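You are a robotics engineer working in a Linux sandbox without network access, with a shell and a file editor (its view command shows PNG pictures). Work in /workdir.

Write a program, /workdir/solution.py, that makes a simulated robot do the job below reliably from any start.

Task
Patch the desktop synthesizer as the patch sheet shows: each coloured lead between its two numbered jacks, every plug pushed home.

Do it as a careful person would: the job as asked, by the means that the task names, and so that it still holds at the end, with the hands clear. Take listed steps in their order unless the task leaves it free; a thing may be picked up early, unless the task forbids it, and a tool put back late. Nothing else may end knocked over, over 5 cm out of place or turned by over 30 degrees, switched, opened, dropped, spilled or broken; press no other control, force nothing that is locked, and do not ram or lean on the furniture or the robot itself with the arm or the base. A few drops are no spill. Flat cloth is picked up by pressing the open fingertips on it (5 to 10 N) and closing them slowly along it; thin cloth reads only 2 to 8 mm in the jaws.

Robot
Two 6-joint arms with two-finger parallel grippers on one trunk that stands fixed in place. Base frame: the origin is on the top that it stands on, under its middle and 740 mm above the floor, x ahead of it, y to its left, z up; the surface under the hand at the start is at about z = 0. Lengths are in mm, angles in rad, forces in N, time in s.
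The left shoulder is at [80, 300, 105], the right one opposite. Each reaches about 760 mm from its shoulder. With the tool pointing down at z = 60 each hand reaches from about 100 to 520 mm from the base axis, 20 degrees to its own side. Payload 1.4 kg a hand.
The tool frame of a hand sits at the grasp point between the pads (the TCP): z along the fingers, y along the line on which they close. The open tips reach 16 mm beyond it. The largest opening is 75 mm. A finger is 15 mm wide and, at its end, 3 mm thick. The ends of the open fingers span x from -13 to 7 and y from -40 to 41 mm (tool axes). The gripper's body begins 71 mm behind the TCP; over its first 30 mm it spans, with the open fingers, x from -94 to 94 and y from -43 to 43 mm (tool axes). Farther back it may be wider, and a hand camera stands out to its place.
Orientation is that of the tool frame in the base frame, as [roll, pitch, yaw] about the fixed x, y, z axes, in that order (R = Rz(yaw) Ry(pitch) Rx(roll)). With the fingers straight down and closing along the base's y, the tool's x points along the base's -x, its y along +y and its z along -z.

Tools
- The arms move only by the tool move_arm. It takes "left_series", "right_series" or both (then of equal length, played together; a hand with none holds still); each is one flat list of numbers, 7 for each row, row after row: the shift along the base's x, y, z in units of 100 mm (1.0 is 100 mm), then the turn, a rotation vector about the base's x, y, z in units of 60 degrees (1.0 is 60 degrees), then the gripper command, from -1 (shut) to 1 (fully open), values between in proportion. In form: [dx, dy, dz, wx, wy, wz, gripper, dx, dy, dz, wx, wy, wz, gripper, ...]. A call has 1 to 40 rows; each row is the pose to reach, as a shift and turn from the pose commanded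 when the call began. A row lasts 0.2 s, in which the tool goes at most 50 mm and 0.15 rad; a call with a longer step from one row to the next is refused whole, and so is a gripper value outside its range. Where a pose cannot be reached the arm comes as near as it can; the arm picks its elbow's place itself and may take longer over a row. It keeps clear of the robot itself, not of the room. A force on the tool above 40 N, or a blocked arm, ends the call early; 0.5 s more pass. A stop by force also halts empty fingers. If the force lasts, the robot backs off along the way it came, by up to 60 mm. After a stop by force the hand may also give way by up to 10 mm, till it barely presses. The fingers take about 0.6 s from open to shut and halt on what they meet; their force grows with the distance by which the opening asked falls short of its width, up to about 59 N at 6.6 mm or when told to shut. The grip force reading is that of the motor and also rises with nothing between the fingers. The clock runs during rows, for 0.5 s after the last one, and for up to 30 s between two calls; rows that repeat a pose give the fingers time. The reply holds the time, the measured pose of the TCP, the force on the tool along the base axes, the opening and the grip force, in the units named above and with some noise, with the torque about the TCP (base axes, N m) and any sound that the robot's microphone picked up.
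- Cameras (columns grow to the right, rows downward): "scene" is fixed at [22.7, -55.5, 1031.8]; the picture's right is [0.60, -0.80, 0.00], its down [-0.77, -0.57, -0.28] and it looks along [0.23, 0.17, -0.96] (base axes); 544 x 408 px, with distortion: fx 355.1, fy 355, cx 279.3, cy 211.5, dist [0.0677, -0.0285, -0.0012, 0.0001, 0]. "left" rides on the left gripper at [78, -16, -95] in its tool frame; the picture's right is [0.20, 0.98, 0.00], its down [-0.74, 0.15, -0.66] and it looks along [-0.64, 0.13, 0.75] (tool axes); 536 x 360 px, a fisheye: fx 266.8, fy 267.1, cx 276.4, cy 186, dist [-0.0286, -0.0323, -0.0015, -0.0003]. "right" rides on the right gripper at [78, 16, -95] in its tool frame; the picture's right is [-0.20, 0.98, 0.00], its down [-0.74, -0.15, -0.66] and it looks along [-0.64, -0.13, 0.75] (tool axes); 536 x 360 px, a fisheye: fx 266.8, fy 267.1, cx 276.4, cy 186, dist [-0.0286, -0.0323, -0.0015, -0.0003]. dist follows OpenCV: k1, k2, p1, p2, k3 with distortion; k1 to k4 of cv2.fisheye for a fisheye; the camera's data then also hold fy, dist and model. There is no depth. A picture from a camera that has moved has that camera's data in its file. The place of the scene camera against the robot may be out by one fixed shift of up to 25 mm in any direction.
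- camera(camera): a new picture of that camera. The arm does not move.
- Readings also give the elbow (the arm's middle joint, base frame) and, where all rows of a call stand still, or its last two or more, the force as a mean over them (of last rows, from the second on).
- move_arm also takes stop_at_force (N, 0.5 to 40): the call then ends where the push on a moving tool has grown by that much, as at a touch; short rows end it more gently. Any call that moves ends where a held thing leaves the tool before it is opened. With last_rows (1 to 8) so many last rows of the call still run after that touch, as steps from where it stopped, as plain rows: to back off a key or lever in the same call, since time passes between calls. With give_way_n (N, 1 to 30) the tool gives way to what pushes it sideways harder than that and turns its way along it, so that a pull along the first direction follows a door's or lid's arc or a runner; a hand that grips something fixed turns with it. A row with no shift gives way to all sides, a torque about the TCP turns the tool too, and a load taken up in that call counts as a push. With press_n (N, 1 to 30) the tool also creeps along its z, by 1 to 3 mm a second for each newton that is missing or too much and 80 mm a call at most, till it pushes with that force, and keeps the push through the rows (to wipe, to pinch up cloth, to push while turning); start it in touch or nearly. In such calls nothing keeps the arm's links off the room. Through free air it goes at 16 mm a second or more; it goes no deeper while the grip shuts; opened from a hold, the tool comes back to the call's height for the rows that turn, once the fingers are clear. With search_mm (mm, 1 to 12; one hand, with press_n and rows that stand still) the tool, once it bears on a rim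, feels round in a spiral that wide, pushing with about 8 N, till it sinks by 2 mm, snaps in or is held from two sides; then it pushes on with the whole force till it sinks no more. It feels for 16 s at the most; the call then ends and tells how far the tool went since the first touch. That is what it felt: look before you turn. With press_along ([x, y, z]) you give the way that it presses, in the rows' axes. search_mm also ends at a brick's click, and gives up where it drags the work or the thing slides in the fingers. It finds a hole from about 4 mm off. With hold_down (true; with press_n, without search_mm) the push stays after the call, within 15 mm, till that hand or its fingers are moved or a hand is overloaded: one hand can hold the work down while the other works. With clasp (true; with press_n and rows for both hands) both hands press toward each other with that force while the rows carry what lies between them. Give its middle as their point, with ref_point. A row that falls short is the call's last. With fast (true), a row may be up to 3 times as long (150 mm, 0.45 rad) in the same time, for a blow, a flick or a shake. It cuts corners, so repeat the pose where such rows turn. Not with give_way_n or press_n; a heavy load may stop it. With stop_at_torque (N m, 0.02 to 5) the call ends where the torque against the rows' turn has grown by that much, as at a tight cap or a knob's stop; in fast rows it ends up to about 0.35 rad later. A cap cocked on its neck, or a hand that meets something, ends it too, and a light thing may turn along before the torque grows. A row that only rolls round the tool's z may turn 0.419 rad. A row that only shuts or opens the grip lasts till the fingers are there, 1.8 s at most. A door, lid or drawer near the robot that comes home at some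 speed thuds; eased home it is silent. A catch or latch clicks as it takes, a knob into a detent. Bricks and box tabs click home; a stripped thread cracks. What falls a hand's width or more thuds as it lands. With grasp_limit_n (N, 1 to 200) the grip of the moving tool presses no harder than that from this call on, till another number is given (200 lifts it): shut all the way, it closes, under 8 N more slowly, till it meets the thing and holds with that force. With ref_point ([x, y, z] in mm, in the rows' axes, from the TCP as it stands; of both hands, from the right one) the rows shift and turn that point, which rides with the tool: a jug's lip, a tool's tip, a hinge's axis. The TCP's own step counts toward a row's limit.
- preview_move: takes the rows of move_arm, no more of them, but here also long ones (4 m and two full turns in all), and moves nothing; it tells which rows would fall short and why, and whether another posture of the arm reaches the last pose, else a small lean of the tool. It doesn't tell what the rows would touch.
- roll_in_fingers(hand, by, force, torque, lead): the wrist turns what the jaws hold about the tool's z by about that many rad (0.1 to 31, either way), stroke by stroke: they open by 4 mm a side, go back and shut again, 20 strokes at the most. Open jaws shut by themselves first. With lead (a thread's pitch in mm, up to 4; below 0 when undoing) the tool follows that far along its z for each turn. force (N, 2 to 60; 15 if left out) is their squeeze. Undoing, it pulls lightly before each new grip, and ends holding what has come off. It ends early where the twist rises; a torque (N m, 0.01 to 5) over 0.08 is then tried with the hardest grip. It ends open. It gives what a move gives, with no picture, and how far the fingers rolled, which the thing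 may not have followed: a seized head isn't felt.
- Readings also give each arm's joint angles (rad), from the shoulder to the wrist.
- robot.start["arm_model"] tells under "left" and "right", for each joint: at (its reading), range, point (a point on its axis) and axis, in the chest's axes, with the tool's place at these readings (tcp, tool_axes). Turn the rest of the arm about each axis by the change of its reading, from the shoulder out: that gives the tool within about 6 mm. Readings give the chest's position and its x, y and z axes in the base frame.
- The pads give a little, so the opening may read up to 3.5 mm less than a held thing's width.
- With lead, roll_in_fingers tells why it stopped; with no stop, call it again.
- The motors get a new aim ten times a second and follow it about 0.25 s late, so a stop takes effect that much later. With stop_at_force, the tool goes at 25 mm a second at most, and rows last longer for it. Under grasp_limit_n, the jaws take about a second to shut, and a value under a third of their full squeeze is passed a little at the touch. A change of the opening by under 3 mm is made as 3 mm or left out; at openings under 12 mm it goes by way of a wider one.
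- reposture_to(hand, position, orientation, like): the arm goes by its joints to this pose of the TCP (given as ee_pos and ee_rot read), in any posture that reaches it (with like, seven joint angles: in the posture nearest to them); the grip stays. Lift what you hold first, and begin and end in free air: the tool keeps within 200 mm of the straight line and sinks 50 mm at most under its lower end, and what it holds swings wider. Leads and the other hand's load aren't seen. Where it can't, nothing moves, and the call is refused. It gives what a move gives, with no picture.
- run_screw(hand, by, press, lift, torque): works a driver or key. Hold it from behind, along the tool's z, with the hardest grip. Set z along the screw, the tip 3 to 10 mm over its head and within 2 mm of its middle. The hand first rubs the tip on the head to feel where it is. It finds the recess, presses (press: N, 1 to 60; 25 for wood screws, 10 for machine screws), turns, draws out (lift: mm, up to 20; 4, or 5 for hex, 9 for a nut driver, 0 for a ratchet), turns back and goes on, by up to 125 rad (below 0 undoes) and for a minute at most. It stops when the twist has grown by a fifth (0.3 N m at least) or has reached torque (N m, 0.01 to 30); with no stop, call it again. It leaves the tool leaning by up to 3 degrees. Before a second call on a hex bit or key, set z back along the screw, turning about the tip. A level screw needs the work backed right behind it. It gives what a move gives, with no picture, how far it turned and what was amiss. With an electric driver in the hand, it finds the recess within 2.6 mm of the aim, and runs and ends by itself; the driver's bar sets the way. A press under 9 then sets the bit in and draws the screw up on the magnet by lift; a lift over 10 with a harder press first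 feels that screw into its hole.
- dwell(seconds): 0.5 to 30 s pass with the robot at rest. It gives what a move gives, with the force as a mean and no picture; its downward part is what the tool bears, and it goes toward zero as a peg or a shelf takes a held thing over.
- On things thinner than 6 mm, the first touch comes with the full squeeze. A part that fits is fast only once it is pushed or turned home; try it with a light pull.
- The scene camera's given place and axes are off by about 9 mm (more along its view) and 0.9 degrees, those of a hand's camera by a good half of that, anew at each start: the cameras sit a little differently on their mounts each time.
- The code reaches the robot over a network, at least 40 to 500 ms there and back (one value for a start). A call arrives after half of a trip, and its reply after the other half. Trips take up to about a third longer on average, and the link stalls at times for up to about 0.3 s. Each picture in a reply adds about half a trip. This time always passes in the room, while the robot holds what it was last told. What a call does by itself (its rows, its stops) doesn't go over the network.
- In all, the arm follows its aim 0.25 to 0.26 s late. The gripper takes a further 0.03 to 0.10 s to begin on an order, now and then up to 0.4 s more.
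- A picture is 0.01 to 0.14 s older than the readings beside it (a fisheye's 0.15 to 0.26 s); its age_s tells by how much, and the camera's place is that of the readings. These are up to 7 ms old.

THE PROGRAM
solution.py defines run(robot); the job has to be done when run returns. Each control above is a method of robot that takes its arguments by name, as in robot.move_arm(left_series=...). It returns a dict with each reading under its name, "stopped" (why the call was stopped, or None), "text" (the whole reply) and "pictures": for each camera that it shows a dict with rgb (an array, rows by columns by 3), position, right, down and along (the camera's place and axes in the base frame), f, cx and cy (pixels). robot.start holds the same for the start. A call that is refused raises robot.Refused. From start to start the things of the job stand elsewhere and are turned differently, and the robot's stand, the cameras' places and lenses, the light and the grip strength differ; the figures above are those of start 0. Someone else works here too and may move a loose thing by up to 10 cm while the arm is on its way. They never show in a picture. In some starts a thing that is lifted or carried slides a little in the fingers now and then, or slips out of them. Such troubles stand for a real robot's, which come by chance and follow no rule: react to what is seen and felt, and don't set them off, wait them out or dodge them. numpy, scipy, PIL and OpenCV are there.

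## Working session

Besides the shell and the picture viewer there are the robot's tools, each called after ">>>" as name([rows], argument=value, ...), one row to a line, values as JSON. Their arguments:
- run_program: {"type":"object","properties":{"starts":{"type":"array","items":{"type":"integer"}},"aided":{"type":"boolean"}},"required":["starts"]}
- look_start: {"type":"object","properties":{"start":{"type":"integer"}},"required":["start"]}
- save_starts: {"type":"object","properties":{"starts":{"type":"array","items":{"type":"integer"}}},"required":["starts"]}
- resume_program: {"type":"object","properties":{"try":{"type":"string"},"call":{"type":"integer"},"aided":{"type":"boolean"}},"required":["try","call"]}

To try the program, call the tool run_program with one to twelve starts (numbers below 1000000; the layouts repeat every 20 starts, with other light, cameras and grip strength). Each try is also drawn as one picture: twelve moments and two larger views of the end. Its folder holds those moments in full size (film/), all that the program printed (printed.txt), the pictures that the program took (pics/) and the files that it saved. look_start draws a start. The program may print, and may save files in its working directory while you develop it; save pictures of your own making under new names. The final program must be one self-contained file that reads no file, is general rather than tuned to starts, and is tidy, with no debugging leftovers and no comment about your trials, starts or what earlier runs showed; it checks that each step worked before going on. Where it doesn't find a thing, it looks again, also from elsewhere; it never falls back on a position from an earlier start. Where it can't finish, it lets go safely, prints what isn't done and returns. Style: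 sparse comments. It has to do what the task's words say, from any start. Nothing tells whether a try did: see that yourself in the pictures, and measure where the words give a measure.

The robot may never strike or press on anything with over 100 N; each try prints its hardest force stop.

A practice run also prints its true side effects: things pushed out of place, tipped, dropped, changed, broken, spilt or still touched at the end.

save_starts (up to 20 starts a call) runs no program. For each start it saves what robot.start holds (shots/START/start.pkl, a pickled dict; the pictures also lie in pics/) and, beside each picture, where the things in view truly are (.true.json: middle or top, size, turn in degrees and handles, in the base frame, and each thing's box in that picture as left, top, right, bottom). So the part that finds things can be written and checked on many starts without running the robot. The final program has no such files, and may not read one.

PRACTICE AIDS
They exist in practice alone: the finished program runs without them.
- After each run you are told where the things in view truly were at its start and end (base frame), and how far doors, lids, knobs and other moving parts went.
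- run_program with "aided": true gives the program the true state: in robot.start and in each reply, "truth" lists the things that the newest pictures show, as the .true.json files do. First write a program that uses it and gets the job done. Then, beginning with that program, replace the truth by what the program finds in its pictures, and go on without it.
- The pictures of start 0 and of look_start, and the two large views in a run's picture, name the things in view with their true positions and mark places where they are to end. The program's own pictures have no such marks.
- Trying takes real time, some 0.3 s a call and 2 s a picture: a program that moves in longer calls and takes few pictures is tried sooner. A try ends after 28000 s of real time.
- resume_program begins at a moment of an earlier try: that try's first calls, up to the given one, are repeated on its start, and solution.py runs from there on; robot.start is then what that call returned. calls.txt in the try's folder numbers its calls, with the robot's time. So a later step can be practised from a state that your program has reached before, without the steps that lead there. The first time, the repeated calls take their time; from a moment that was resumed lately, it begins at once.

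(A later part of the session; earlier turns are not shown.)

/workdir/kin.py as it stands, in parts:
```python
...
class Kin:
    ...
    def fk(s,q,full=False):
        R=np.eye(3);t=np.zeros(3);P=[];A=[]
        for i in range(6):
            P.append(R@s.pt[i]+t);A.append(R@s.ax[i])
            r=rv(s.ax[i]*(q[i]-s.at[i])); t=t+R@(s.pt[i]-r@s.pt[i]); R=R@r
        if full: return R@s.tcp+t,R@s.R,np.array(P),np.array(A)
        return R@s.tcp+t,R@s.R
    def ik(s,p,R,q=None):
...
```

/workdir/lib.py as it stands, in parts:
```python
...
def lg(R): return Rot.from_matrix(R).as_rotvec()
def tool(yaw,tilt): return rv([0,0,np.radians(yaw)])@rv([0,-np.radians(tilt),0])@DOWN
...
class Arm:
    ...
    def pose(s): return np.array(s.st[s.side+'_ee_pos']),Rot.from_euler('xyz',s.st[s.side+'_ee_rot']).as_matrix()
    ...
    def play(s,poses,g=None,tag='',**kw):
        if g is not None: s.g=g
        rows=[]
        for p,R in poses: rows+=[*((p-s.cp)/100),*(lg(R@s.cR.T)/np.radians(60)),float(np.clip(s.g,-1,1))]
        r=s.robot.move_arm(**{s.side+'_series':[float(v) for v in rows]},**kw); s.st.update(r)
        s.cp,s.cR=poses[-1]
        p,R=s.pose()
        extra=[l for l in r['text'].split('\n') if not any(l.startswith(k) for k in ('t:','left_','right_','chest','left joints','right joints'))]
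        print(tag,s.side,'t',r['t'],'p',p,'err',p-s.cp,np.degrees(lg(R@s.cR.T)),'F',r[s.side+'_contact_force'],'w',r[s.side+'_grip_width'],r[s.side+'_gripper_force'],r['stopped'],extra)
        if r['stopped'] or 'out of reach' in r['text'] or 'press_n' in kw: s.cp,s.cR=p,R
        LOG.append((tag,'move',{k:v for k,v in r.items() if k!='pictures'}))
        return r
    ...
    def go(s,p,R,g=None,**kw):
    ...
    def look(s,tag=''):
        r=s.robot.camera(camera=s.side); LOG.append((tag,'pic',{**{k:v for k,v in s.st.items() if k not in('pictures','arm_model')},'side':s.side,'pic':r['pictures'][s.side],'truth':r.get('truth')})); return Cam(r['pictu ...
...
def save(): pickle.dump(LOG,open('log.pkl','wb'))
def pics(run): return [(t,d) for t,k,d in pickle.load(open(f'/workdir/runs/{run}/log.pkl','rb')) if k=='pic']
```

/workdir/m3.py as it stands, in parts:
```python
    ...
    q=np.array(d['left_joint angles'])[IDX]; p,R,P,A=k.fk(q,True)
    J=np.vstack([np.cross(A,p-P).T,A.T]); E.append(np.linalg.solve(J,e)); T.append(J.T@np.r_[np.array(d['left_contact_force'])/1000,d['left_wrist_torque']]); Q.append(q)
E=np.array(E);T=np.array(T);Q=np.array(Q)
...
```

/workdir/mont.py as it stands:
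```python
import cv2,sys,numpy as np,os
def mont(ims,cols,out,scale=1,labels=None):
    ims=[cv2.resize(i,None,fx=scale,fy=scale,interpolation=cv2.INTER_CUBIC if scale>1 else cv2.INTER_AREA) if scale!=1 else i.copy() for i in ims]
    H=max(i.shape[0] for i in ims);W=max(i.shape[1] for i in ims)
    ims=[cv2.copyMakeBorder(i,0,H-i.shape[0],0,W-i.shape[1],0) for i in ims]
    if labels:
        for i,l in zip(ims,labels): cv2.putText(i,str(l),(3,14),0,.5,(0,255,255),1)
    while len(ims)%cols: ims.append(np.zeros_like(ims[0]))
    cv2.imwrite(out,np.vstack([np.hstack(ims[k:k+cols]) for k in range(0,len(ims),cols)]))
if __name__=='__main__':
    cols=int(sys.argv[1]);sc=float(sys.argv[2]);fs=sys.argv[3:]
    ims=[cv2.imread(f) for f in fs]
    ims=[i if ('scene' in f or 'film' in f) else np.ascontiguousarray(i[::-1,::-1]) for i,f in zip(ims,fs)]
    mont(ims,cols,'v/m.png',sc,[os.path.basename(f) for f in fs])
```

View /workdir/v/m.png

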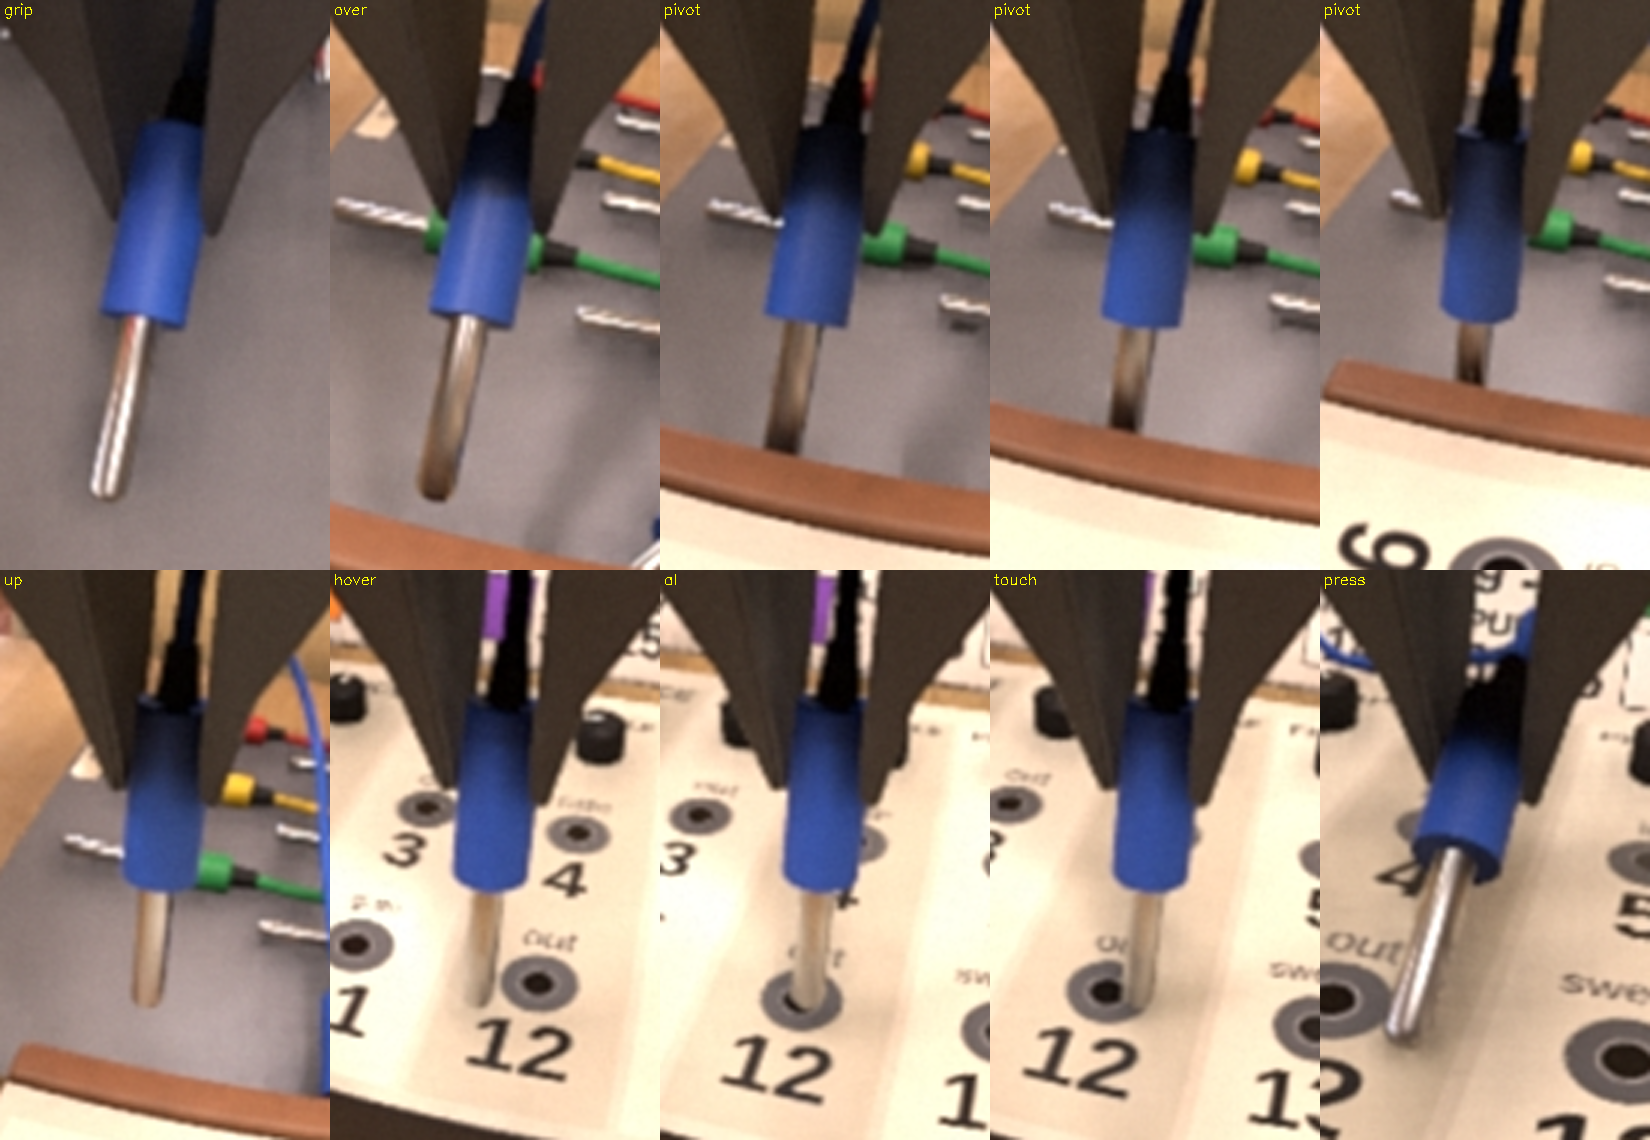

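```bash
cd /workdir; cat > solution.py <<'E'
import sys,time; sys.path.insert(0,'/workdir')
from lib import *
def run(robot):
    print('wall',time.time()%10000)
    st=dict(robot.start); L=Arm(robot,'left',st); R=Arm(robot,'right',st); D=[]
    def rep(A,p,T):
        r=robot.reposture_to(hand=A.side,position=[float(v) for v in p],orientation=Rot.from_matrix(T).as_euler('xyz').tolist()); st.update(r)
        A.cp,A.cR=np.array(p,float),T; print('rep',r['t'],A.pose()[0]-A.cp,np.degrees(lg(A.pose()[1]@T.T)))
    def mv(A,qs,tag,g=-1):
        rows=[]
        for q in qs:
            p,T=A.k.fk(q); rows+=[*((p-A.cp)/100),*(lg(T@A.cR.T)/np.radians(60)),g]
        r=robot.move_arm(**{A.side+'_series':[float(v) for v in rows]}); st.update(r); A.cp,A.cR=p,T
        D.append((tag,A.side,r['t'],qs[-1],A.q(),r[A.side+'_contact_force'],r[A.side+'_wrist_torque'],r['stopped']))
        if r['stopped']: print(r['stopped'])
    try:
        L.look('s0'); R.look('s0')
        for A,s in ((L,1),(R,-1)):
            rep(A,[260,s*150,190],tool(-s*25,20)); A.look('v1')
        A=L; q0,_=A.k.ik(np.array([300,110,130.]),tool(0,15),A.q()); rep(A,*A.k.fk(q0))
        sg=np.array([1,1,1,-1,1,1])
        for a in [0,.4,.8,1.2,1.6,2,2.4,2.4,2,1.6,1.2,.8,.4,0,-.4,-.8,-1.2,-1.6,-2,-2.4,-2.4,-2,-1.6,-1.2,-.8,-.4,0,2.4,0,-2.4,0,2.4,2.4,2.4,0,0,0]:
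            mv(A,[q0+np.radians(a)*sg],'tri')
        for k in range(2):
            mv(A,[q0+np.radians(a)*sg*(1-2*k) for a in (2,2,-1.6,-1.6,1.2,1.2,-.8,-.8,.4,.4,0)],'dither')
        A.go([260,300,150],tool(0,5),-1); A.look('mat')
        R.go([260,-300,150],tool(0,5),-1); R.look('mat')
        A.go([170,130,150],tool(-60,15),-1)
        A.go([170,130,40],tool(-60,15),-1)
        for z in [30,20,10,0,-10,-20,-30,-20,-10,0,10,20,40]:
            q,_=A.k.ik(np.array([170,130,z*1.]),tool(-60,15),A.q()); mv(A,[q,q],'push')
    finally:
        save(); pickle.dump(D,open('D.pkl','wb')); print('wall',time.time()%10000)
E
```

```text
(no output)
```

>>> run_program(starts=[0,4,10])

```text
start 0: the program ran to its end; ended at 62 s after 65 calls; force stops 0; side effects: none; picture: runs/010_start0/film.png
truly, at the start (base frame, mm): red patch lead middle [424.0, 465.0, 11.0]; red patch plug middle [260.0, 475.0, 15.0], turned 90.0 degrees; red patch plug middle [335.0, 449.0, 15.0], turned 90.0 degrees; yellow patch lead middle [424.0, 407.0, 11.0]; yellow patch plug middle [260.0, 417.0, 15.0], turned 90.0 degrees; yellow patch plug middle [335.0, 391.0, 15.0], turned 90.0 degrees; green patch lead middle [424.0, 349.0, 11.0]; green patch plug middle [260.0, 359.0, 15.0], turned 90.0 degrees; green patch plug middle [335.0, 333.0, 15.0], turned 90.0 degrees; blue patch lead middle [424.0, 291.0, 11.0]; blue patch plug middle [260.0, 301.0, 15.0], turned 90.0 degrees; blue patch plug middle [335.0, 275.0, 15.0], turned 90.0 degrees; orange patch lead middle [424.0, -195.0, 11.0]; orange patch plug middle [260.0, -185.0, 15.0], turned 90.0 degrees; orange patch plug middle [335.0, -211.0, 15.0], turned 90.0 degrees; purple patch lead middle [424.0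, -265.0, 11.0]
truly, at the end (base frame, mm): red patch lead middle [424.0, 465.0, 11.0]; red patch plug middle [260.0, 475.0, 15.0], turned 90.0 degrees; red patch plug middle [335.0, 449.0, 15.0], turned 90.0 degrees; yellow patch lead middle [424.0, 407.0, 11.0]; yellow patch plug middle [260.0, 417.0, 15.0], turned 90.0 degrees; yellow patch plug middle [335.0, 391.0, 15.0], turned 90.0 degrees; green patch lead middle [424.0, 349.0, 11.0]; green patch plug middle [260.0, 359.0, 15.0], turned 90.0 degrees; green patch plug middle [335.0, 333.0, 15.0], turned 90.0 degrees; blue patch lead middle [424.0, 291.0, 11.0]; blue patch plug middle [260.0, 301.0, 15.0], turned 90.0 degrees; blue patch plug middle [335.0, 275.0, 15.0], turned 90.0 degrees; orange patch lead middle [424.0, -195.0, 11.0]; orange patch plug middle [260.0, -185.0, 15.0], turned 90.0 degrees; orange patch plug middle [335.0, -211.0, 15.0], turned 90.0 degrees; purple patch lead middle [424.0, -265.0, 11.0]
wall 6798.3548579216
rep 1.5 [0.7 0.  0.2] [-0.1   0.62 -0.03]
rep 2.9 [ 1.6  0.4 -0.4] [0.1  0.62 0.03]
rep 4.1 [-3.7  2.9 -0.1] [-0.31  0.62 -0.17]
 left t 42.6 p [262.9 299.7 155. ] err [ 2.9 -0.3  5. ] [ 0.49 -0.33  0.01] F [1.7, -2.1, 2.2] w 0.0 43.0 None []
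 right t 44.6 p [ 264.  -297.7  154.1] err [4.  2.3 4.1] [-0.32 -1.3   0.06] F [-0.4, 1.2, 0.7] w 0.0 45.1 None []
 left t 47.4 p [171.7 131.1 149.9] err [ 1.7  1.1 -0.1] [0.63 0.14 0.66] F [1.5, -1.6, 2.3] w 0.0 43.1 None []
 left t 48.8 p [169.3 129.6  44. ] err [-0.7 -0.4  4. ] [-0.31 -0.41  0.26] F [1.3, 0.5, 1.6] w 0.0 42.4 None []
wall 6885.179374694824

start 4: the program ran to its end; ended at 77 s after 65 calls; force stops 0; side effects: none; picture: runs/010_start4/film.png
truly, at the start (base frame, mm): red patch lead middle [424.0, 515.0, 11.0]; red patch plug middle [260.0, 525.0, 15.0], turned 90.0 degrees; red patch plug middle [335.0, 499.0, 15.0], turned 90.0 degrees; yellow patch lead middle [424.0, 457.0, 11.0]; yellow patch plug middle [260.0, 467.0, 15.0], turned 90.0 degrees; yellow patch plug middle [335.0, 441.0, 15.0], turned 90.0 degrees; green patch lead middle [424.0, 399.0, 11.0]; green patch plug middle [260.0, 409.0, 15.0], turned 90.0 degrees; green patch plug middle [335.0, 383.0, 15.0], turned 90.0 degrees; blue patch lead middle [424.0, 341.0, 11.0]; blue patch plug middle [260.0, 351.0, 15.0], turned 90.0 degrees; blue patch plug middle [335.0, 325.0, 15.0], turned 90.0 degrees; orange patch lead middle [424.0, -145.0, 11.0]; orange patch plug middle [260.0, -135.0, 15.0], turned 90.0 degrees; orange patch plug middle [335.0, -161.0, 15.0], turned 90.0 degrees; purple patch lead middle [424.0, -215.0, 11.0]
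truly, at the end (base frame, mm): red patch lead middle [424.0, 515.0, 11.0]; red patch plug middle [260.0, 525.0, 15.0], turned 90.0 degrees; red patch plug middle [335.0, 499.0, 15.0], turned 90.0 degrees; yellow patch lead middle [424.0, 457.0, 11.0]; yellow patch plug middle [260.0, 467.0, 15.0], turned 90.0 degrees; yellow patch plug middle [335.0, 441.0, 15.0], turned 90.0 degrees; green patch lead middle [424.0, 399.0, 11.0]; green patch plug middle [260.0, 409.0, 15.0], turned 90.0 degrees; green patch plug middle [335.0, 383.0, 15.0], turned 90.0 degrees; blue patch lead middle [424.0, 341.0, 11.0]; blue patch plug middle [260.0, 351.0, 15.0], turned 90.0 degrees; blue patch plug middle [335.0, 325.0, 15.0], turned 90.0 degrees; orange patch lead middle [424.0, -145.0, 11.0]; orange patch plug middle [260.0, -135.0, 15.0], turned 90.0 degrees; orange patch plug middle [335.0, -161.0, 15.0], turned 90.0 degrees; purple patch lead middle [424.0, -215.0, 11.0]
wall 6796.610558748245
rep 2.9 [-0.1 -0.5 -4.4] [ 0.21  0.92 -0.26]
rep 4.8 [ 1.4  2.1 -0.4] [0.39 0.76 0.55]
rep 6.5 [-4.   2.8 -0.8] [-0.09  0.79 -0.34]
 left t 53.7 p [262.5 298.4 149.6] err [ 2.5 -1.6 -0.4] [ 0.32 -0.33  0.23] F [2.4, -0.9, 0.8] w 0.0 36.0 None []
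 right t 56.2 p [ 264.4 -300.4  150.3] err [ 4.4 -0.4  0.3] [-0.38 -0.67 -0.24] F [1.6, 0.9, 0.6] w 0.0 39.8 None []
 left t 59.5 p [167.5 130.1 150.3] err [-2.5  0.1  0.3] [0.28 0.52 0.41] F [2.1, -0.7, 2.7] w 0.0 34.9 None []
 left t 61.2 p [168.3 128.5  45.2] err [-1.7 -1.5  5.2] [-0.5  -0.19  0.07] F [-0.1, -0.3, 1.9] w 0.0 35.4 None []
wall 6909.395543813705

start 10: the program ran to its end; ended at 59 s after 65 calls; force stops 0; side effects: none; picture: runs/010_start10/film.png
truly, at the start (base frame, mm): red patch lead middle [374.0, 315.0, 11.0]; red patch plug middle [210.0, 325.0, 15.0], turned 90.0 degrees; red patch plug middle [285.0, 299.0, 15.0], turned 90.0 degrees; yellow patch lead middle [374.0, 257.0, 11.0]; yellow patch plug middle [210.0, 267.0, 15.0], turned 90.0 degrees; yellow patch plug middle [285.0, 241.0, 15.0], turned 90.0 degrees; green patch lead middle [374.0, 199.0, 11.0]; green patch plug middle [210.0, 209.0, 15.0], turned 90.0 degrees; green patch plug middle [285.0, 183.0, 15.0], turned 90.0 degrees; blue patch lead middle [374.0, 141.0, 11.0]; blue patch plug middle [210.0, 151.0, 15.0], turned 90.0 degrees; blue patch plug middle [285.0, 125.0, 15.0], turned 90.0 degrees; orange patch lead middle [374.0, -345.0, 11.0]; orange patch plug middle [210.0, -335.0, 15.0], turned 90.0 degrees; orange patch plug middle [285.0, -361.0, 15.0], turned 90.0 degrees; purple patch lead middle [374.0, -415.0, 11.0]
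truly, at the end (base frame, mm): red patch lead middle [374.0, 315.0, 11.0]; red patch plug middle [210.0, 325.0, 15.0], turned 90.0 degrees; red patch plug middle [285.0, 299.0, 15.0], turned 90.0 degrees; yellow patch lead middle [374.0, 257.0, 11.0]; yellow patch plug middle [210.0, 266.0, 15.0], turned 90.0 degrees; yellow patch plug middle [285.0, 241.0, 15.0], turned 90.0 degrees; green patch lead middle [374.0, 199.0, 11.0]; green patch plug middle [210.0, 209.0, 15.0], turned 90.0 degrees; green patch plug middle [285.0, 183.0, 15.0], turned 90.0 degrees; blue patch lead middle [374.0, 141.0, 11.0]; blue patch plug middle [210.0, 150.0, 15.0], turned 90.0 degrees; blue patch plug middle [285.0, 125.0, 15.0], turned 90.0 degrees; orange patch lead middle [374.0, -345.0, 11.0]; orange patch plug middle [210.0, -335.0, 15.0], turned 90.0 degrees; orange patch plug middle [285.0, -361.0, 15.0], turned 90.0 degrees; purple patch lead middle [374.0, -415.0, 11.0]
wall 6797.485118865967
rep 1.4 [ 3.5 -2.2  2.2] [-0.56 -0.11 -0.18]
rep 3.2 [ 0.3  0.2 -4.5] [-0.47  0.8   0.04]
rep 4.2 [-2.2  1.4  2.9] [-0.09  0.16 -0.4 ]
 left t 40.7 p [264.5 298.9 149.1] err [ 4.5 -1.1 -0.9] [ 0.38 -0.39  0.  ] F [1.8, -1.3, 1.5] w 0.0 44.4 None []
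 right t 42.6 p [ 264.1 -298.9  151.2] err [4.1 1.1 1.2] [-0.44 -1.24 -0.25] F [1.9, 1.3, 1.2] w 0.0 43.5 None []
 left t 45.3 p [170.1 130.6 151.2] err [0.1 0.6 1.2] [ 0.08  0.41 -0.1 ] F [2.6, -1.7, 3.3] w 0.0 43.7 None []
 left t 46.6 p [169.6 128.7  44.4] err [-0.4 -1.3  4.4] [-0.51  0.06  0.12] F [0.5, -0.4, 2.8] w 0.0 43.6 None []
wall 6893.923209905624
```

```bash
cd /workdir
python -c "import matplotlib; print(matplotlib.__version__)"; cat > a1.py <<'E'
from lib import *
k=Kin(pickle.load(open('shots/0/start.pkl','rb')),'left')
for s in (0,4):
    D=pickle.load(open(f'runs/010_start{s}/D.pkl','rb'))
    q0=D[0][3]
    for tag,side,t,qc,q,F,M,stp in D:
        p,R,P,A=k.fk(q,True); tau=np.cross(A,p-P)@np.array(F)/1000+A@np.array(M)
        if tag=='push': print(tag,p,np.degrees(q-qc),tau,F)
        elif s==0: print(tag,np.degrees(qc-q0)[0].round(1),np.degrees(q-qc),tau)
E
python a1.py
```

```text
tri 0.0 [-0.05 -0.58  0.41  0.07 -0.26 -0.18] [-0.37  0.08  1.05  0.95  0.16 -0.12]
tri 0.4 [-0.34 -0.75  0.01  0.07 -0.48 -0.58] [-0.11 -0.15  0.35  0.48  0.02 -0.12]
tri 0.8 [-0.22 -0.75 -0.16  0.41 -0.37 -0.18] [-0.37 -0.13  0.13  0.28  0.22 -0.15]
tri 1.2 [-0.22 -0.86 -0.16  0.41 -0.48 -0.41] [-0.15 -0.42 -0.36  0.06  0.02  0.  ]
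tri 1.6 [-0.22 -0.58 -0.5   0.46 -0.48 -0.18] [-0.01 -0.33 -0.18  0.15 -0.03 -0.05]
tri 2.0 [-0.33 -0.58 -0.5   0.52 -0.54 -0.41] [-0.03 -0.52 -0.38  0.12 -0.01 -0.07]
tri 2.4 [-0.22 -0.46 -0.38  0.29 -0.54 -0.46] [-0.33 -0.05  0.11  0.2   0.12 -0.11]
tri 2.4 [-0.22 -0.46 -0.38  0.29 -0.54 -0.46] [-0.25 -0.27 -0.14  0.11  0.13 -0.09]
tri 2.0 [-0.05 -0.17  0.02 -0.11 -0.25 -0.06] [ 0.15 -0.35 -0.62 -0.28 -0.06  0.03]
tri 1.6 [ 0.24  0.23  0.42 -0.28  0.15  0.22] [ 0.14  0.33  0.35  0.02 -0.08  0.05]
tri 1.2 [ 0.58  0.45  0.82 -0.28  0.43  0.51] [ 0.13 -0.09 -1.09 -0.95 -0.03  0.17]
tri 0.8 [ 0.23  0.74  0.7  -0.22  0.43  0.51] [ 0.37  0.59  0.57  0.01 -0.22  0.11]
tri 0.4 [ 0.35  0.97  0.42 -0.22  0.32  0.34] [ 0.2   1.01  1.56  0.55 -0.05 -0.02]
tri 0.0 [ 0.35  0.85  0.53 -0.39  0.72  0.51] [ 0.11  0.67  0.54 -0.09 -0.08  0.09]
tri -0.4 [ 0.17  0.62  0.7  -0.5   0.43  0.1 ] [ 0.08  0.88  1.28  0.45 -0.02 -0.05]
tri -0.8 [0.35 0.85 0.41 0.01 0.43 0.45] [ 0.22  0.92  1.16  0.26 -0.11  0.02]
tri -1.2 [ 0.23  0.56  0.64 -0.33  0.43  0.22] [ 0.54  0.88  1.49  0.66 -0.25 -0.  ]
tri -1.6 [0.46 0.96 0.41 0.01 0.66 0.5 ] [ 0.35  0.44  0.52  0.07 -0.18  0.08]
tri -2.0 [ 0.46  0.62  0.64 -0.33  0.43  0.21] [ 0.07  0.88  0.95  0.12 -0.01  0.05]
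tri -2.4 [ 0.46  0.62  0.64 -0.39  0.65  0.44] [ 0.05  0.38 -0.01 -0.35 -0.02  0.07]
tri -2.4 [ 0.46  0.62  0.64 -0.39  0.65  0.44] [ 0.09  0.49  0.61  0.12 -0.01  0.03]
tri -2.0 [0.17 0.22 0.24 0.01 0.31 0.1 ] [-0.26  0.45  0.77  0.32  0.18 -0.08]
tri -1.6 [-0.12 -0.07 -0.16  0.41 -0.09 -0.3 ] [-0.16  0.51  1.35  0.87  0.08 -0.1 ]
tri -1.2 [-0.34 -0.24 -0.56  0.3  -0.37 -0.59] [-0.3  -0.26  0.53  0.74  0.16 -0.19]
tri -0.8 [-0.17 -0.24 -0.79  0.47 -0.26 -0.07] [-0.15 -0.21  0.21  0.41  0.03 -0.07]
tri -0.4 [-0.23 -0.07 -0.56  0.3  -0.66 -0.3 ] [-0.31  0.37  1.17  0.76  0.19 -0.14]
tri 0.0 [-0.05 -0.24 -0.67  0.18 -0.49 -0.35] [-0.46 -0.21 -0.06  0.12  0.24 -0.11]
tri 2.4 [-0.33 -0.46 -0.5   0.4  -0.48 -0.46] [ 0.23 -0.73 -0.79 -0.08 -0.13 -0.02]
tri 0.0 [0.35 0.85 0.53 0.01 0.26 0.39] [ 0.34  0.13 -0.7  -0.77 -0.13  0.15]
tri -2.4 [ 0.57  0.44  0.92 -0.73  0.54  0.61] [ 0.17  0.48  0.34 -0.12 -0.09  0.11]
tri 0.0 [-0.05 -0.64 -0.1   0.01 -0.26 -0.3 ] [-0.42  0.32  1.22  0.88  0.22 -0.19]
tri 2.4 [-0.05 -0.86 -0.27  0.29 -0.36 -0.06] [-0.48 -0.09  0.6   0.7   0.19 -0.2 ]
tri 2.4 [-0.05 -0.86 -0.27  0.29 -0.36 -0.  ] [-0.17 -0.22  0.03  0.25  0.08 -0.1 ]
tri 2.4 [-0.05 -0.86 -0.15  0.29 -0.36 -0.  ] [-0.02 -0.36 -0.51 -0.15 -0.01 -0.04]
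tri 0.0 [ 0.35  0.56  0.93 -0.39  0.43  0.22] [ 0.44  0.72  0.56 -0.12 -0.25  0.12]
tri 0.0 [ 0.35  0.56  0.93 -0.39  0.43  0.22] [ 0.31  0.61  0.46 -0.09 -0.15  0.08]
tri 0.0 [ 0.35  0.56  0.93 -0.39  0.43  0.22] [ 0.23  0.83  0.58 -0.17 -0.13  0.08]
dither 0.0 [-0.17  0.22  0.24 -0.22 -0.14 -0.07] [ 0.08  0.26  0.73  0.43 -0.09 -0.05]
dither 0.0 [ 0.06 -0.18  0.41  0.01 -0.08 -0.07] [ 0.11  0.4   0.94  0.55 -0.08 -0.1 ]
push [168.86 130.16  33.48] [ 0.41 -0.74 -0.31  0.82  0.35  0.6 ] [-0.07 -0.45 -0.7  -0.08  0.06 -0.02] [0.4, 0.0, 2.5]
push [169.89 129.46  23.  ] [ 0.29 -0.51 -0.36  0.57  0.35  0.49] [-0.01 -0.24 -0.19  0.21  0.01  0.03] [-0.5, 0.6, 2.0]
push [169.75 128.92  20.57] [ 0.41 -1.35 -1.64  2.64  0.35  0.49] [-0.05 -2.24 -2.47  0.49  0.    0.03] [-1.5, 2.6, 13.9]
push [170.11 129.87  19.72] [ 0.18 -2.51 -3.15  5.48  0.35  0.49] [ 0.06 -3.49 -4.12  0.7  -0.03  0.08] [-2.5, 2.8, 22.2]
push [168.69 130.42  17.54] [ 0.41 -3.49 -4.52  8.35  0.35  0.6 ] [ 0.12 -5.22 -6.04  1.01 -0.09  0.1 ] [-3.8, 4.3, 32.8]
push [168.66 131.22  17.04] [ 0.29 -5.11 -5.87 11.43  0.35  0.6 ] [-0.15 -5.04 -5.86  1.08  0.15  0.04] [-2.6, 4.9, 32.3]
push [168.66 131.22  17.04] [ 0.29 -6.89 -7.24 14.59  0.35  0.6 ] [ 0.09 -4.92 -5.52  1.24 -0.02  0.06] [-3.9, 4.9, 31.8]
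push [169.97 130.08  19.17] [ 0.18 -5.39 -6.16 11.55  0.35  0.49] [-0.06 -3.22 -3.39  1.02  0.06  0.06] [-2.8, 4.3, 21.1]
push [170.44 129.36  20.57] [ 0.18 -4.06 -4.81  8.52  0.35  0.49] [-0.04 -1.36 -0.89  0.92  0.02  0.05] [-2.5, 3.8, 9.6]
push [169.24 130.76  21.22] [ 0.18 -2.74 -3.38  6.17  0.24  0.38] [ 0.04  0.39  1.17  0.67 -0.04  0.03] [-1.7, 2.2, -1.0]
push [168.59 133.12  28.57] [ 0.01 -1.75 -3.42  6.19  0.24  0.2 ] [ 0.1   0.46  0.55 -0.16 -0.07  0.04] [-0.2, -0.8, -3.2]
push [169.81 131.41  38.63] [ 0.01 -1.2  -3.74  5.73  0.24  0.09] [ 0.12  0.37  0.66  0.14 -0.12  0.09] [-1.0, 0.0, -2.0]
push [169.35 133.01  58.88] [-0.11 -0.93 -3.87  5.77  0.24 -0.03] [ 0.04  0.52  0.77  0.01 -0.03  0.04] [-0.3, -0.2, -3.1]
push [168.94 128.65  33.93] [ 0.5  -0.62 -0.44  0.65  0.1   0.58] [ 0.09 -0.35 -0.41  0.06 -0.12  0.08] [-0.8, 0.0, 2.1]
push [169.4  129.01  23.81] [ 0.39 -0.62 -0.42  0.7   0.1   0.35] [ 0.07 -0.5  -0.86 -0.18 -0.1   0.05] [0.0, -0.8, 2.6]
push [169.33 128.95  17.3 ] [ 0.39 -0.94 -1.08  1.79  0.1   0.47] [ 0.21 -1.43 -1.53  0.31 -0.08  0.04] [-2.0, 1.1, 8.8]
push [168.92 128.85  16.49] [ 0.5  -2.1  -2.59  4.51  0.1   0.47] [ 0.17 -3.29 -4.11  0.32 -0.03  0.03] [-2.0, 1.4, 20.1]
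push [168.31 129.63  14.32] [ 0.5  -3.37 -3.73  7.1   0.1   0.58] [ 0.31 -4.57 -5.1   0.99 -0.12  0.03] [-4.3, 4.0, 28.9]
push [168.31 129.63  14.32] [ 0.5  -4.98 -5.2  10.18  0.1   0.58] [ 0.23 -4.9  -5.88  0.54 -0.09  0.06] [-3.3, 2.8, 29.7]
push [168.31 129.63  14.32] [ 0.5  -6.77 -6.57 13.33  0.1   0.58] [ 0.19 -4.64 -5.16  1.04 -0.07  0.09] [-4.2, 4.3, 29.5]
push [169.29 129.02  16.95] [ 0.39 -5.67 -5.31 10.35  0.1   0.47] [ 0.52 -3.08 -3.9   0.11 -0.27  0.1 ] [-3.3, 0.1, 18.1]
push [169.12 129.28  17.27] [ 0.39 -4.17 -3.85  7.38  0.1   0.47] [ 0.25 -1.35 -1.51  0.29 -0.21  0.08] [-2.1, 0.8, 8.5]
push [168.99 130.4   17.63] [ 0.27 -2.73 -2.42  4.8   0.1   0.35] [ 0.04  0.53  1.08  0.34 -0.12  0.11] [-1.2, 0.9, -2.6]
push [168.26 132.35  25.89] [ 0.16 -1.91 -2.57  5.    0.1   0.29] [ 0.17  0.14  0.13 -0.12 -0.17  0.08] [-0.7, -0.9, -1.2]
push [168.22 132.33  36.8 ] [ 0.1  -1.94 -2.71  4.99 -0.02  0.18] [ 0.23  0.29  0.51  0.08 -0.21  0.09] [-1.3, -0.4, -1.7]
push [168.57 131.95  55.43] [ 0.1  -1.21 -2.8   4.41 -0.02  0.07] [ 0.24  0.39  0.54 -0.08 -0.22  0.11] [-1.1, -1.0, -2.6]Traceback (most recent call last):
  File "<string>", line 1, in <module>
    import matplotlib; print(matplotlib.__version__)
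    ^^^^^^^^^^^^^^^^^
ModuleNotFoundError: No module named 'matplotlib'
```

```bash
cd /workdir; cat > z.py <<'E'
from lib import *
from mont import mont
ims=[];lab=[]
for s in (0,4,10):
    for t,d in pics(f'010_start{s}'):
        if t in('v1',) or (t=='mat' and d['side']=='right'): ims.append(np.ascontiguousarray(d['pic']['rgb'][::-1,::-1,::-1]));lab.append(t)
mont(ims,3,'v/m.png',1,lab)
E
python z.py
```

```text
(no output)
```

View /workdir/v/m.png

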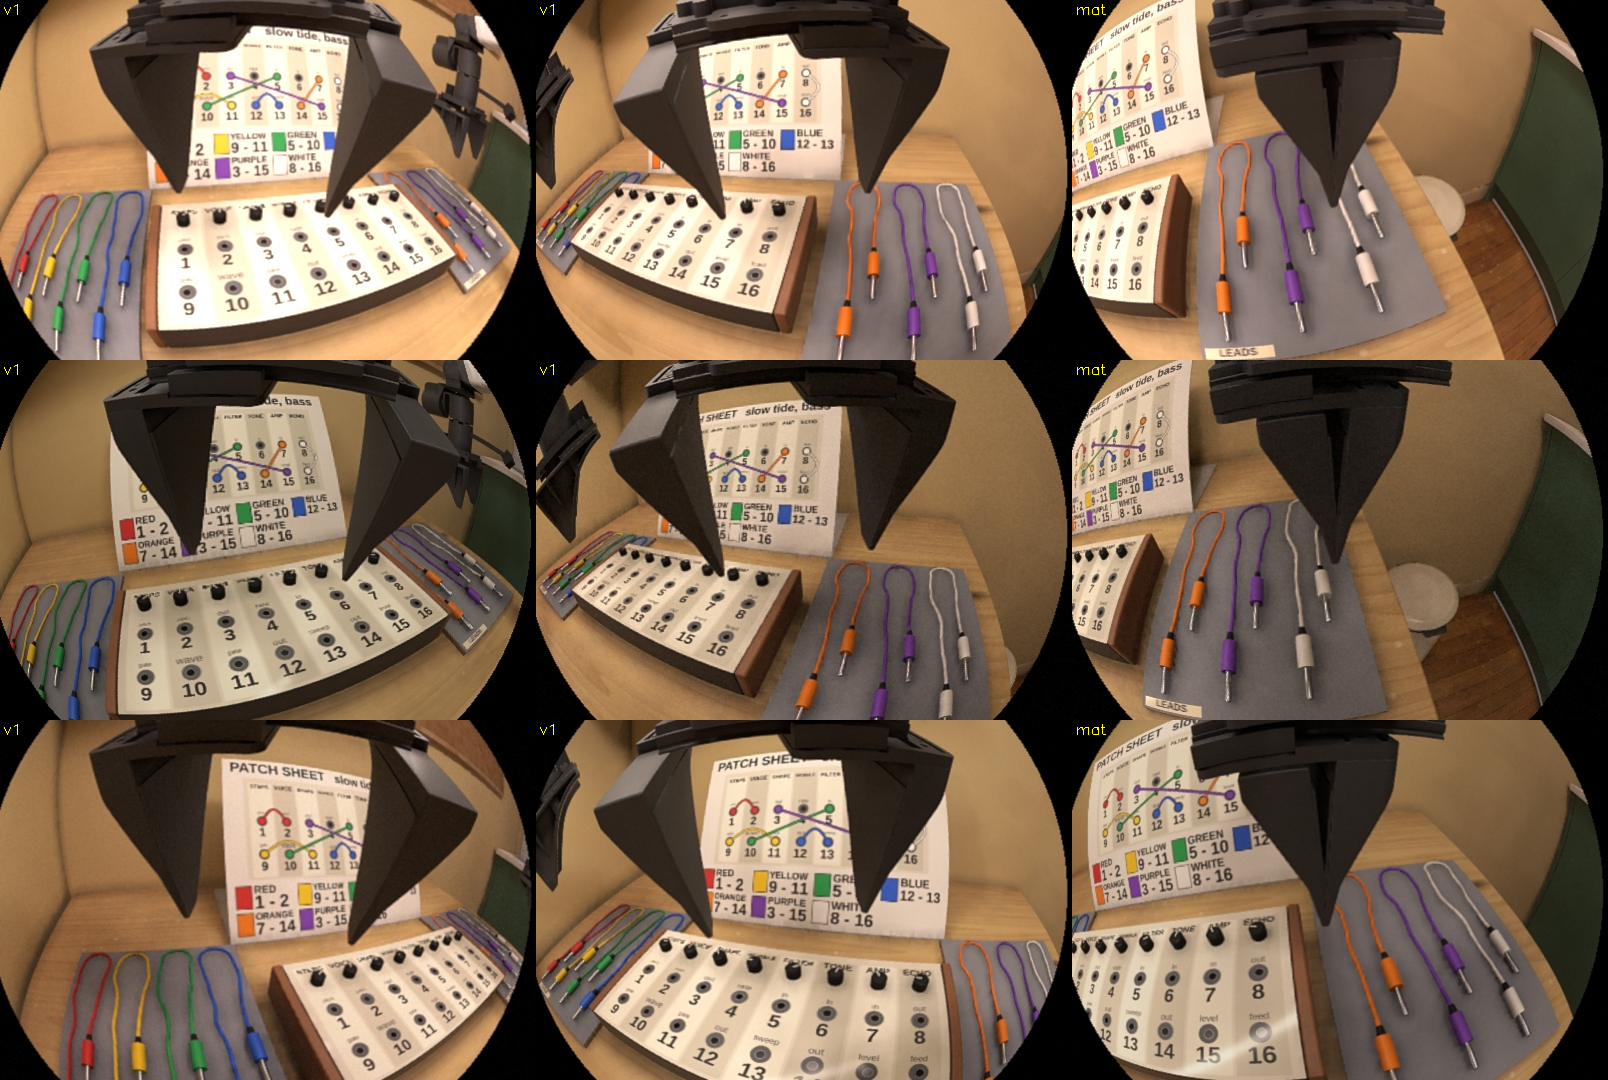

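```bash
cd /workdir; cat > a2.py <<'E'
from lib import *
import json,glob
s=pickle.load(open('shots/0/start.pkl','rb')); K={d:Kin(s,d) for d in('left','right')}
print(np.degrees(K['left'].rng).T); print(K['left'].pt,K['left'].tcp)
lay=set()
for i in range(20):
    T=json.load(open(f'shots/{i}/pics/000_scene.true.json'))
    T=T['things'] if isinstance(T,dict) else T
    f=lambda n:[t for t in T if t['name']==n]
    o=f('orange patch plug'); b=f('blue patch plug')
    print(i,[t['middle'][:2] for t in o[:1]+b[:1]],end=' | ')
print()
def ok(k,p,R,m=3):
    for q0 in (k.at,):
        q,e=k.ik(np.array(p,float),R,q0)
        if e<1 and (q>k.rng[:,0]+np.radians(m)).all() and (q<k.rng[:,1]-np.radians(m)).all(): return True
    return False
k=K['left']
for dx in (0,-50):
  for cy in (100,0,-100):
    print('layout',dx,cy)
    for x in (275,330,385):
        r={}
        for tilt in (15,25,35):
          g=[]
          for yaw in range(30,101,10):
            T=tool(yaw,tilt); n=np.array([np.cos(np.radians(yaw)),np.sin(np.radians(yaw)),0])
            if all(ok(k,np.array([x+dx,cy+190,36])+n*50*np.sin(a)+[0,0,50*np.cos(a)]-9*T[:,2],T) for a in (.9,0)): g.append(yaw)
          r[tilt]=(min(g),max(g)) if g else None
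        print('  x',x,r)
E
python a2.py
```

```text
[[-148.  -88.    2.  -88.    2. -118.]
 [ 173.  118.  175.   88.  178.  118.]]
[[ 60.1 300.   64.3]
 [ 80.1 299.8 105.2]
 [191.  298.7 344.8]
 [442.3 296.4 366.6]
 [481.2 296.  292.3]
 [441.5 296.1 257.3]] [396.5 295.  126.6]Traceback (most recent call last):
  File "/workdir/a2.py", line 11, in <module>
    print(i,[t['middle'][:2] for t in o[:1]+b[:1]],end=' | ')
             ~^^^^^^^^^^
KeyError: 'middle'
```

```bash
cd /workdir; head -c 500 shots/3/pics/000_scene.true.json; sed -i "s/t\['middle'\]\[:2\]/list(t.values())[1][:2]/" a2.py; python a2.py
```

```text
{"time_s": 0.0, "things": [{"name": "red patch lead", "centre": [374.0, 365.0, 11.0], "corners": [[244.0, 375.0, 15.0], [462.0, 346.0, 10.0], [462.0, 372.0, 10.0], [244.0, 375.0, 15.0]], "top_z": 15.0, "box": [102, 178, 124, 216]}, {"name": "red patch plug", "centre": [210.0, 375.0, 15.0], "size": [14.0, 14.0, 72.0], "yaw": 90.0, "tilt": 90, "foot_top_z": [8.0, 22.0]}, {"name": "red patch plug", "centre": [285.0, 349.0, 15.0], "size": [14.0, 14.0, 72.0], "yaw": 90.0, "tilt": 90, "foot_top_z": [8[[-148.  -88.    2.  -88.    2. -118.]
 [ 173.  118.  175.   88.  178.  118.]]
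[[ 60.1 300.   64.3]
 [ 80.1 299.8 105.2]
 [191.  298.7 344.8]
 [442.3 296.4 366.6]
 [481.2 296.  292.3]
 [441.5 296.1 257.3]] [396.5 295.  126.6]
0 [[260.0, -185.0], [260.0, 301.0]] | 1 [[210.0, -235.0], [210.0, 251.0]] | 2 [[210.0, -135.0], [205.0, 350.0]] | 3 [[210.0, -285.0], [210.0, 201.0]] | 4 [[260.0, -135.0], [260.0, 351.0]] | 5 [[260.0, -235.0], [260.0, 251.0]] | 6 [[210.0, -285.0], [210.0, 201.0]] | 7 [[260.0, -185.0], [260.0, 301.0]] | 8 [[210.0, -235.0], [210.0, 251.0]] | 9 [[210.0, -235.0], [210.0, 251.0]] | 10 [[210.0, -335.0], [210.0, 151.0]] | 11 [[210.0, -285.0], [210.0, 201.0]] | 12 [[260.0, -285.0], [260.0, 201.0]] | 13 [[206.0, -162.0], [210.0, 351.0]] | 14 [[210.0, -235.0], [197.0, 251.0]] | 15 [[210.0, -235.0], [210.0, 251.0]] | 16 [[210.0, -285.0], [210.0, 201.0]] | 17 [[210.0, -235.0], [210.0, 251.0]] | 18 [[210.0, -235.0], [210.0, 251.0]] | 19 [[210.0, -235.0], [210.0, 251.0]] | 
layout 0 100
  x 275 {15: (30, 100), 25: (30, 100), 35: (30, 90)}
  x 330 {15: (30, 100), 25: (30, 100), 35: (30, 90)}
  x 385 {15: (30, 100), 25: (30, 100), 35: (30, 90)}
layout 0 0
  x 275 {15: (30, 80), 25: (30, 70), 35: (30, 60)}
  x 330 {15: (30, 90), 25: (30, 80), 35: (30, 70)}
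  x 385 {15: (30, 90), 25: (30, 80), 35: (30, 80)}
layout 0 -100
  x 275 {15: (30, 60), 25: (30, 60), 35: (30, 50)}
  x 330 {15: (30, 70), 25: (30, 60), 35: (30, 60)}
  x 385 {15: (30, 80), 25: (30, 60), 35: (30, 60)}
layout -50 100
  x 275 {15: (30, 100), 25: (30, 90), 35: (30, 80)}
  x 330 {15: (30, 100), 25: (30, 100), 35: (30, 90)}
  x 385 {15: (30, 100), 25: (30, 100), 35: (30, 90)}
layout -50 0
  x 275 {15: (30, 70), 25: (30, 70), 35: (30, 50)}
  x 330 {15: (30, 80), 25: (30, 70), 35: (30, 70)}
  x 385 {15: (30, 90), 25: (30, 80), 35: (30, 70)}
layout -50 -100
  x 275 {15: (30, 60), 25: (30, 50), 35: (30, 40)}
  x 330 {15: (30, 70), 25: (30, 60), 35: (30, 50)}
  x 385 {15: (30, 70), 25: (30, 70), 35: (30, 60)}
```

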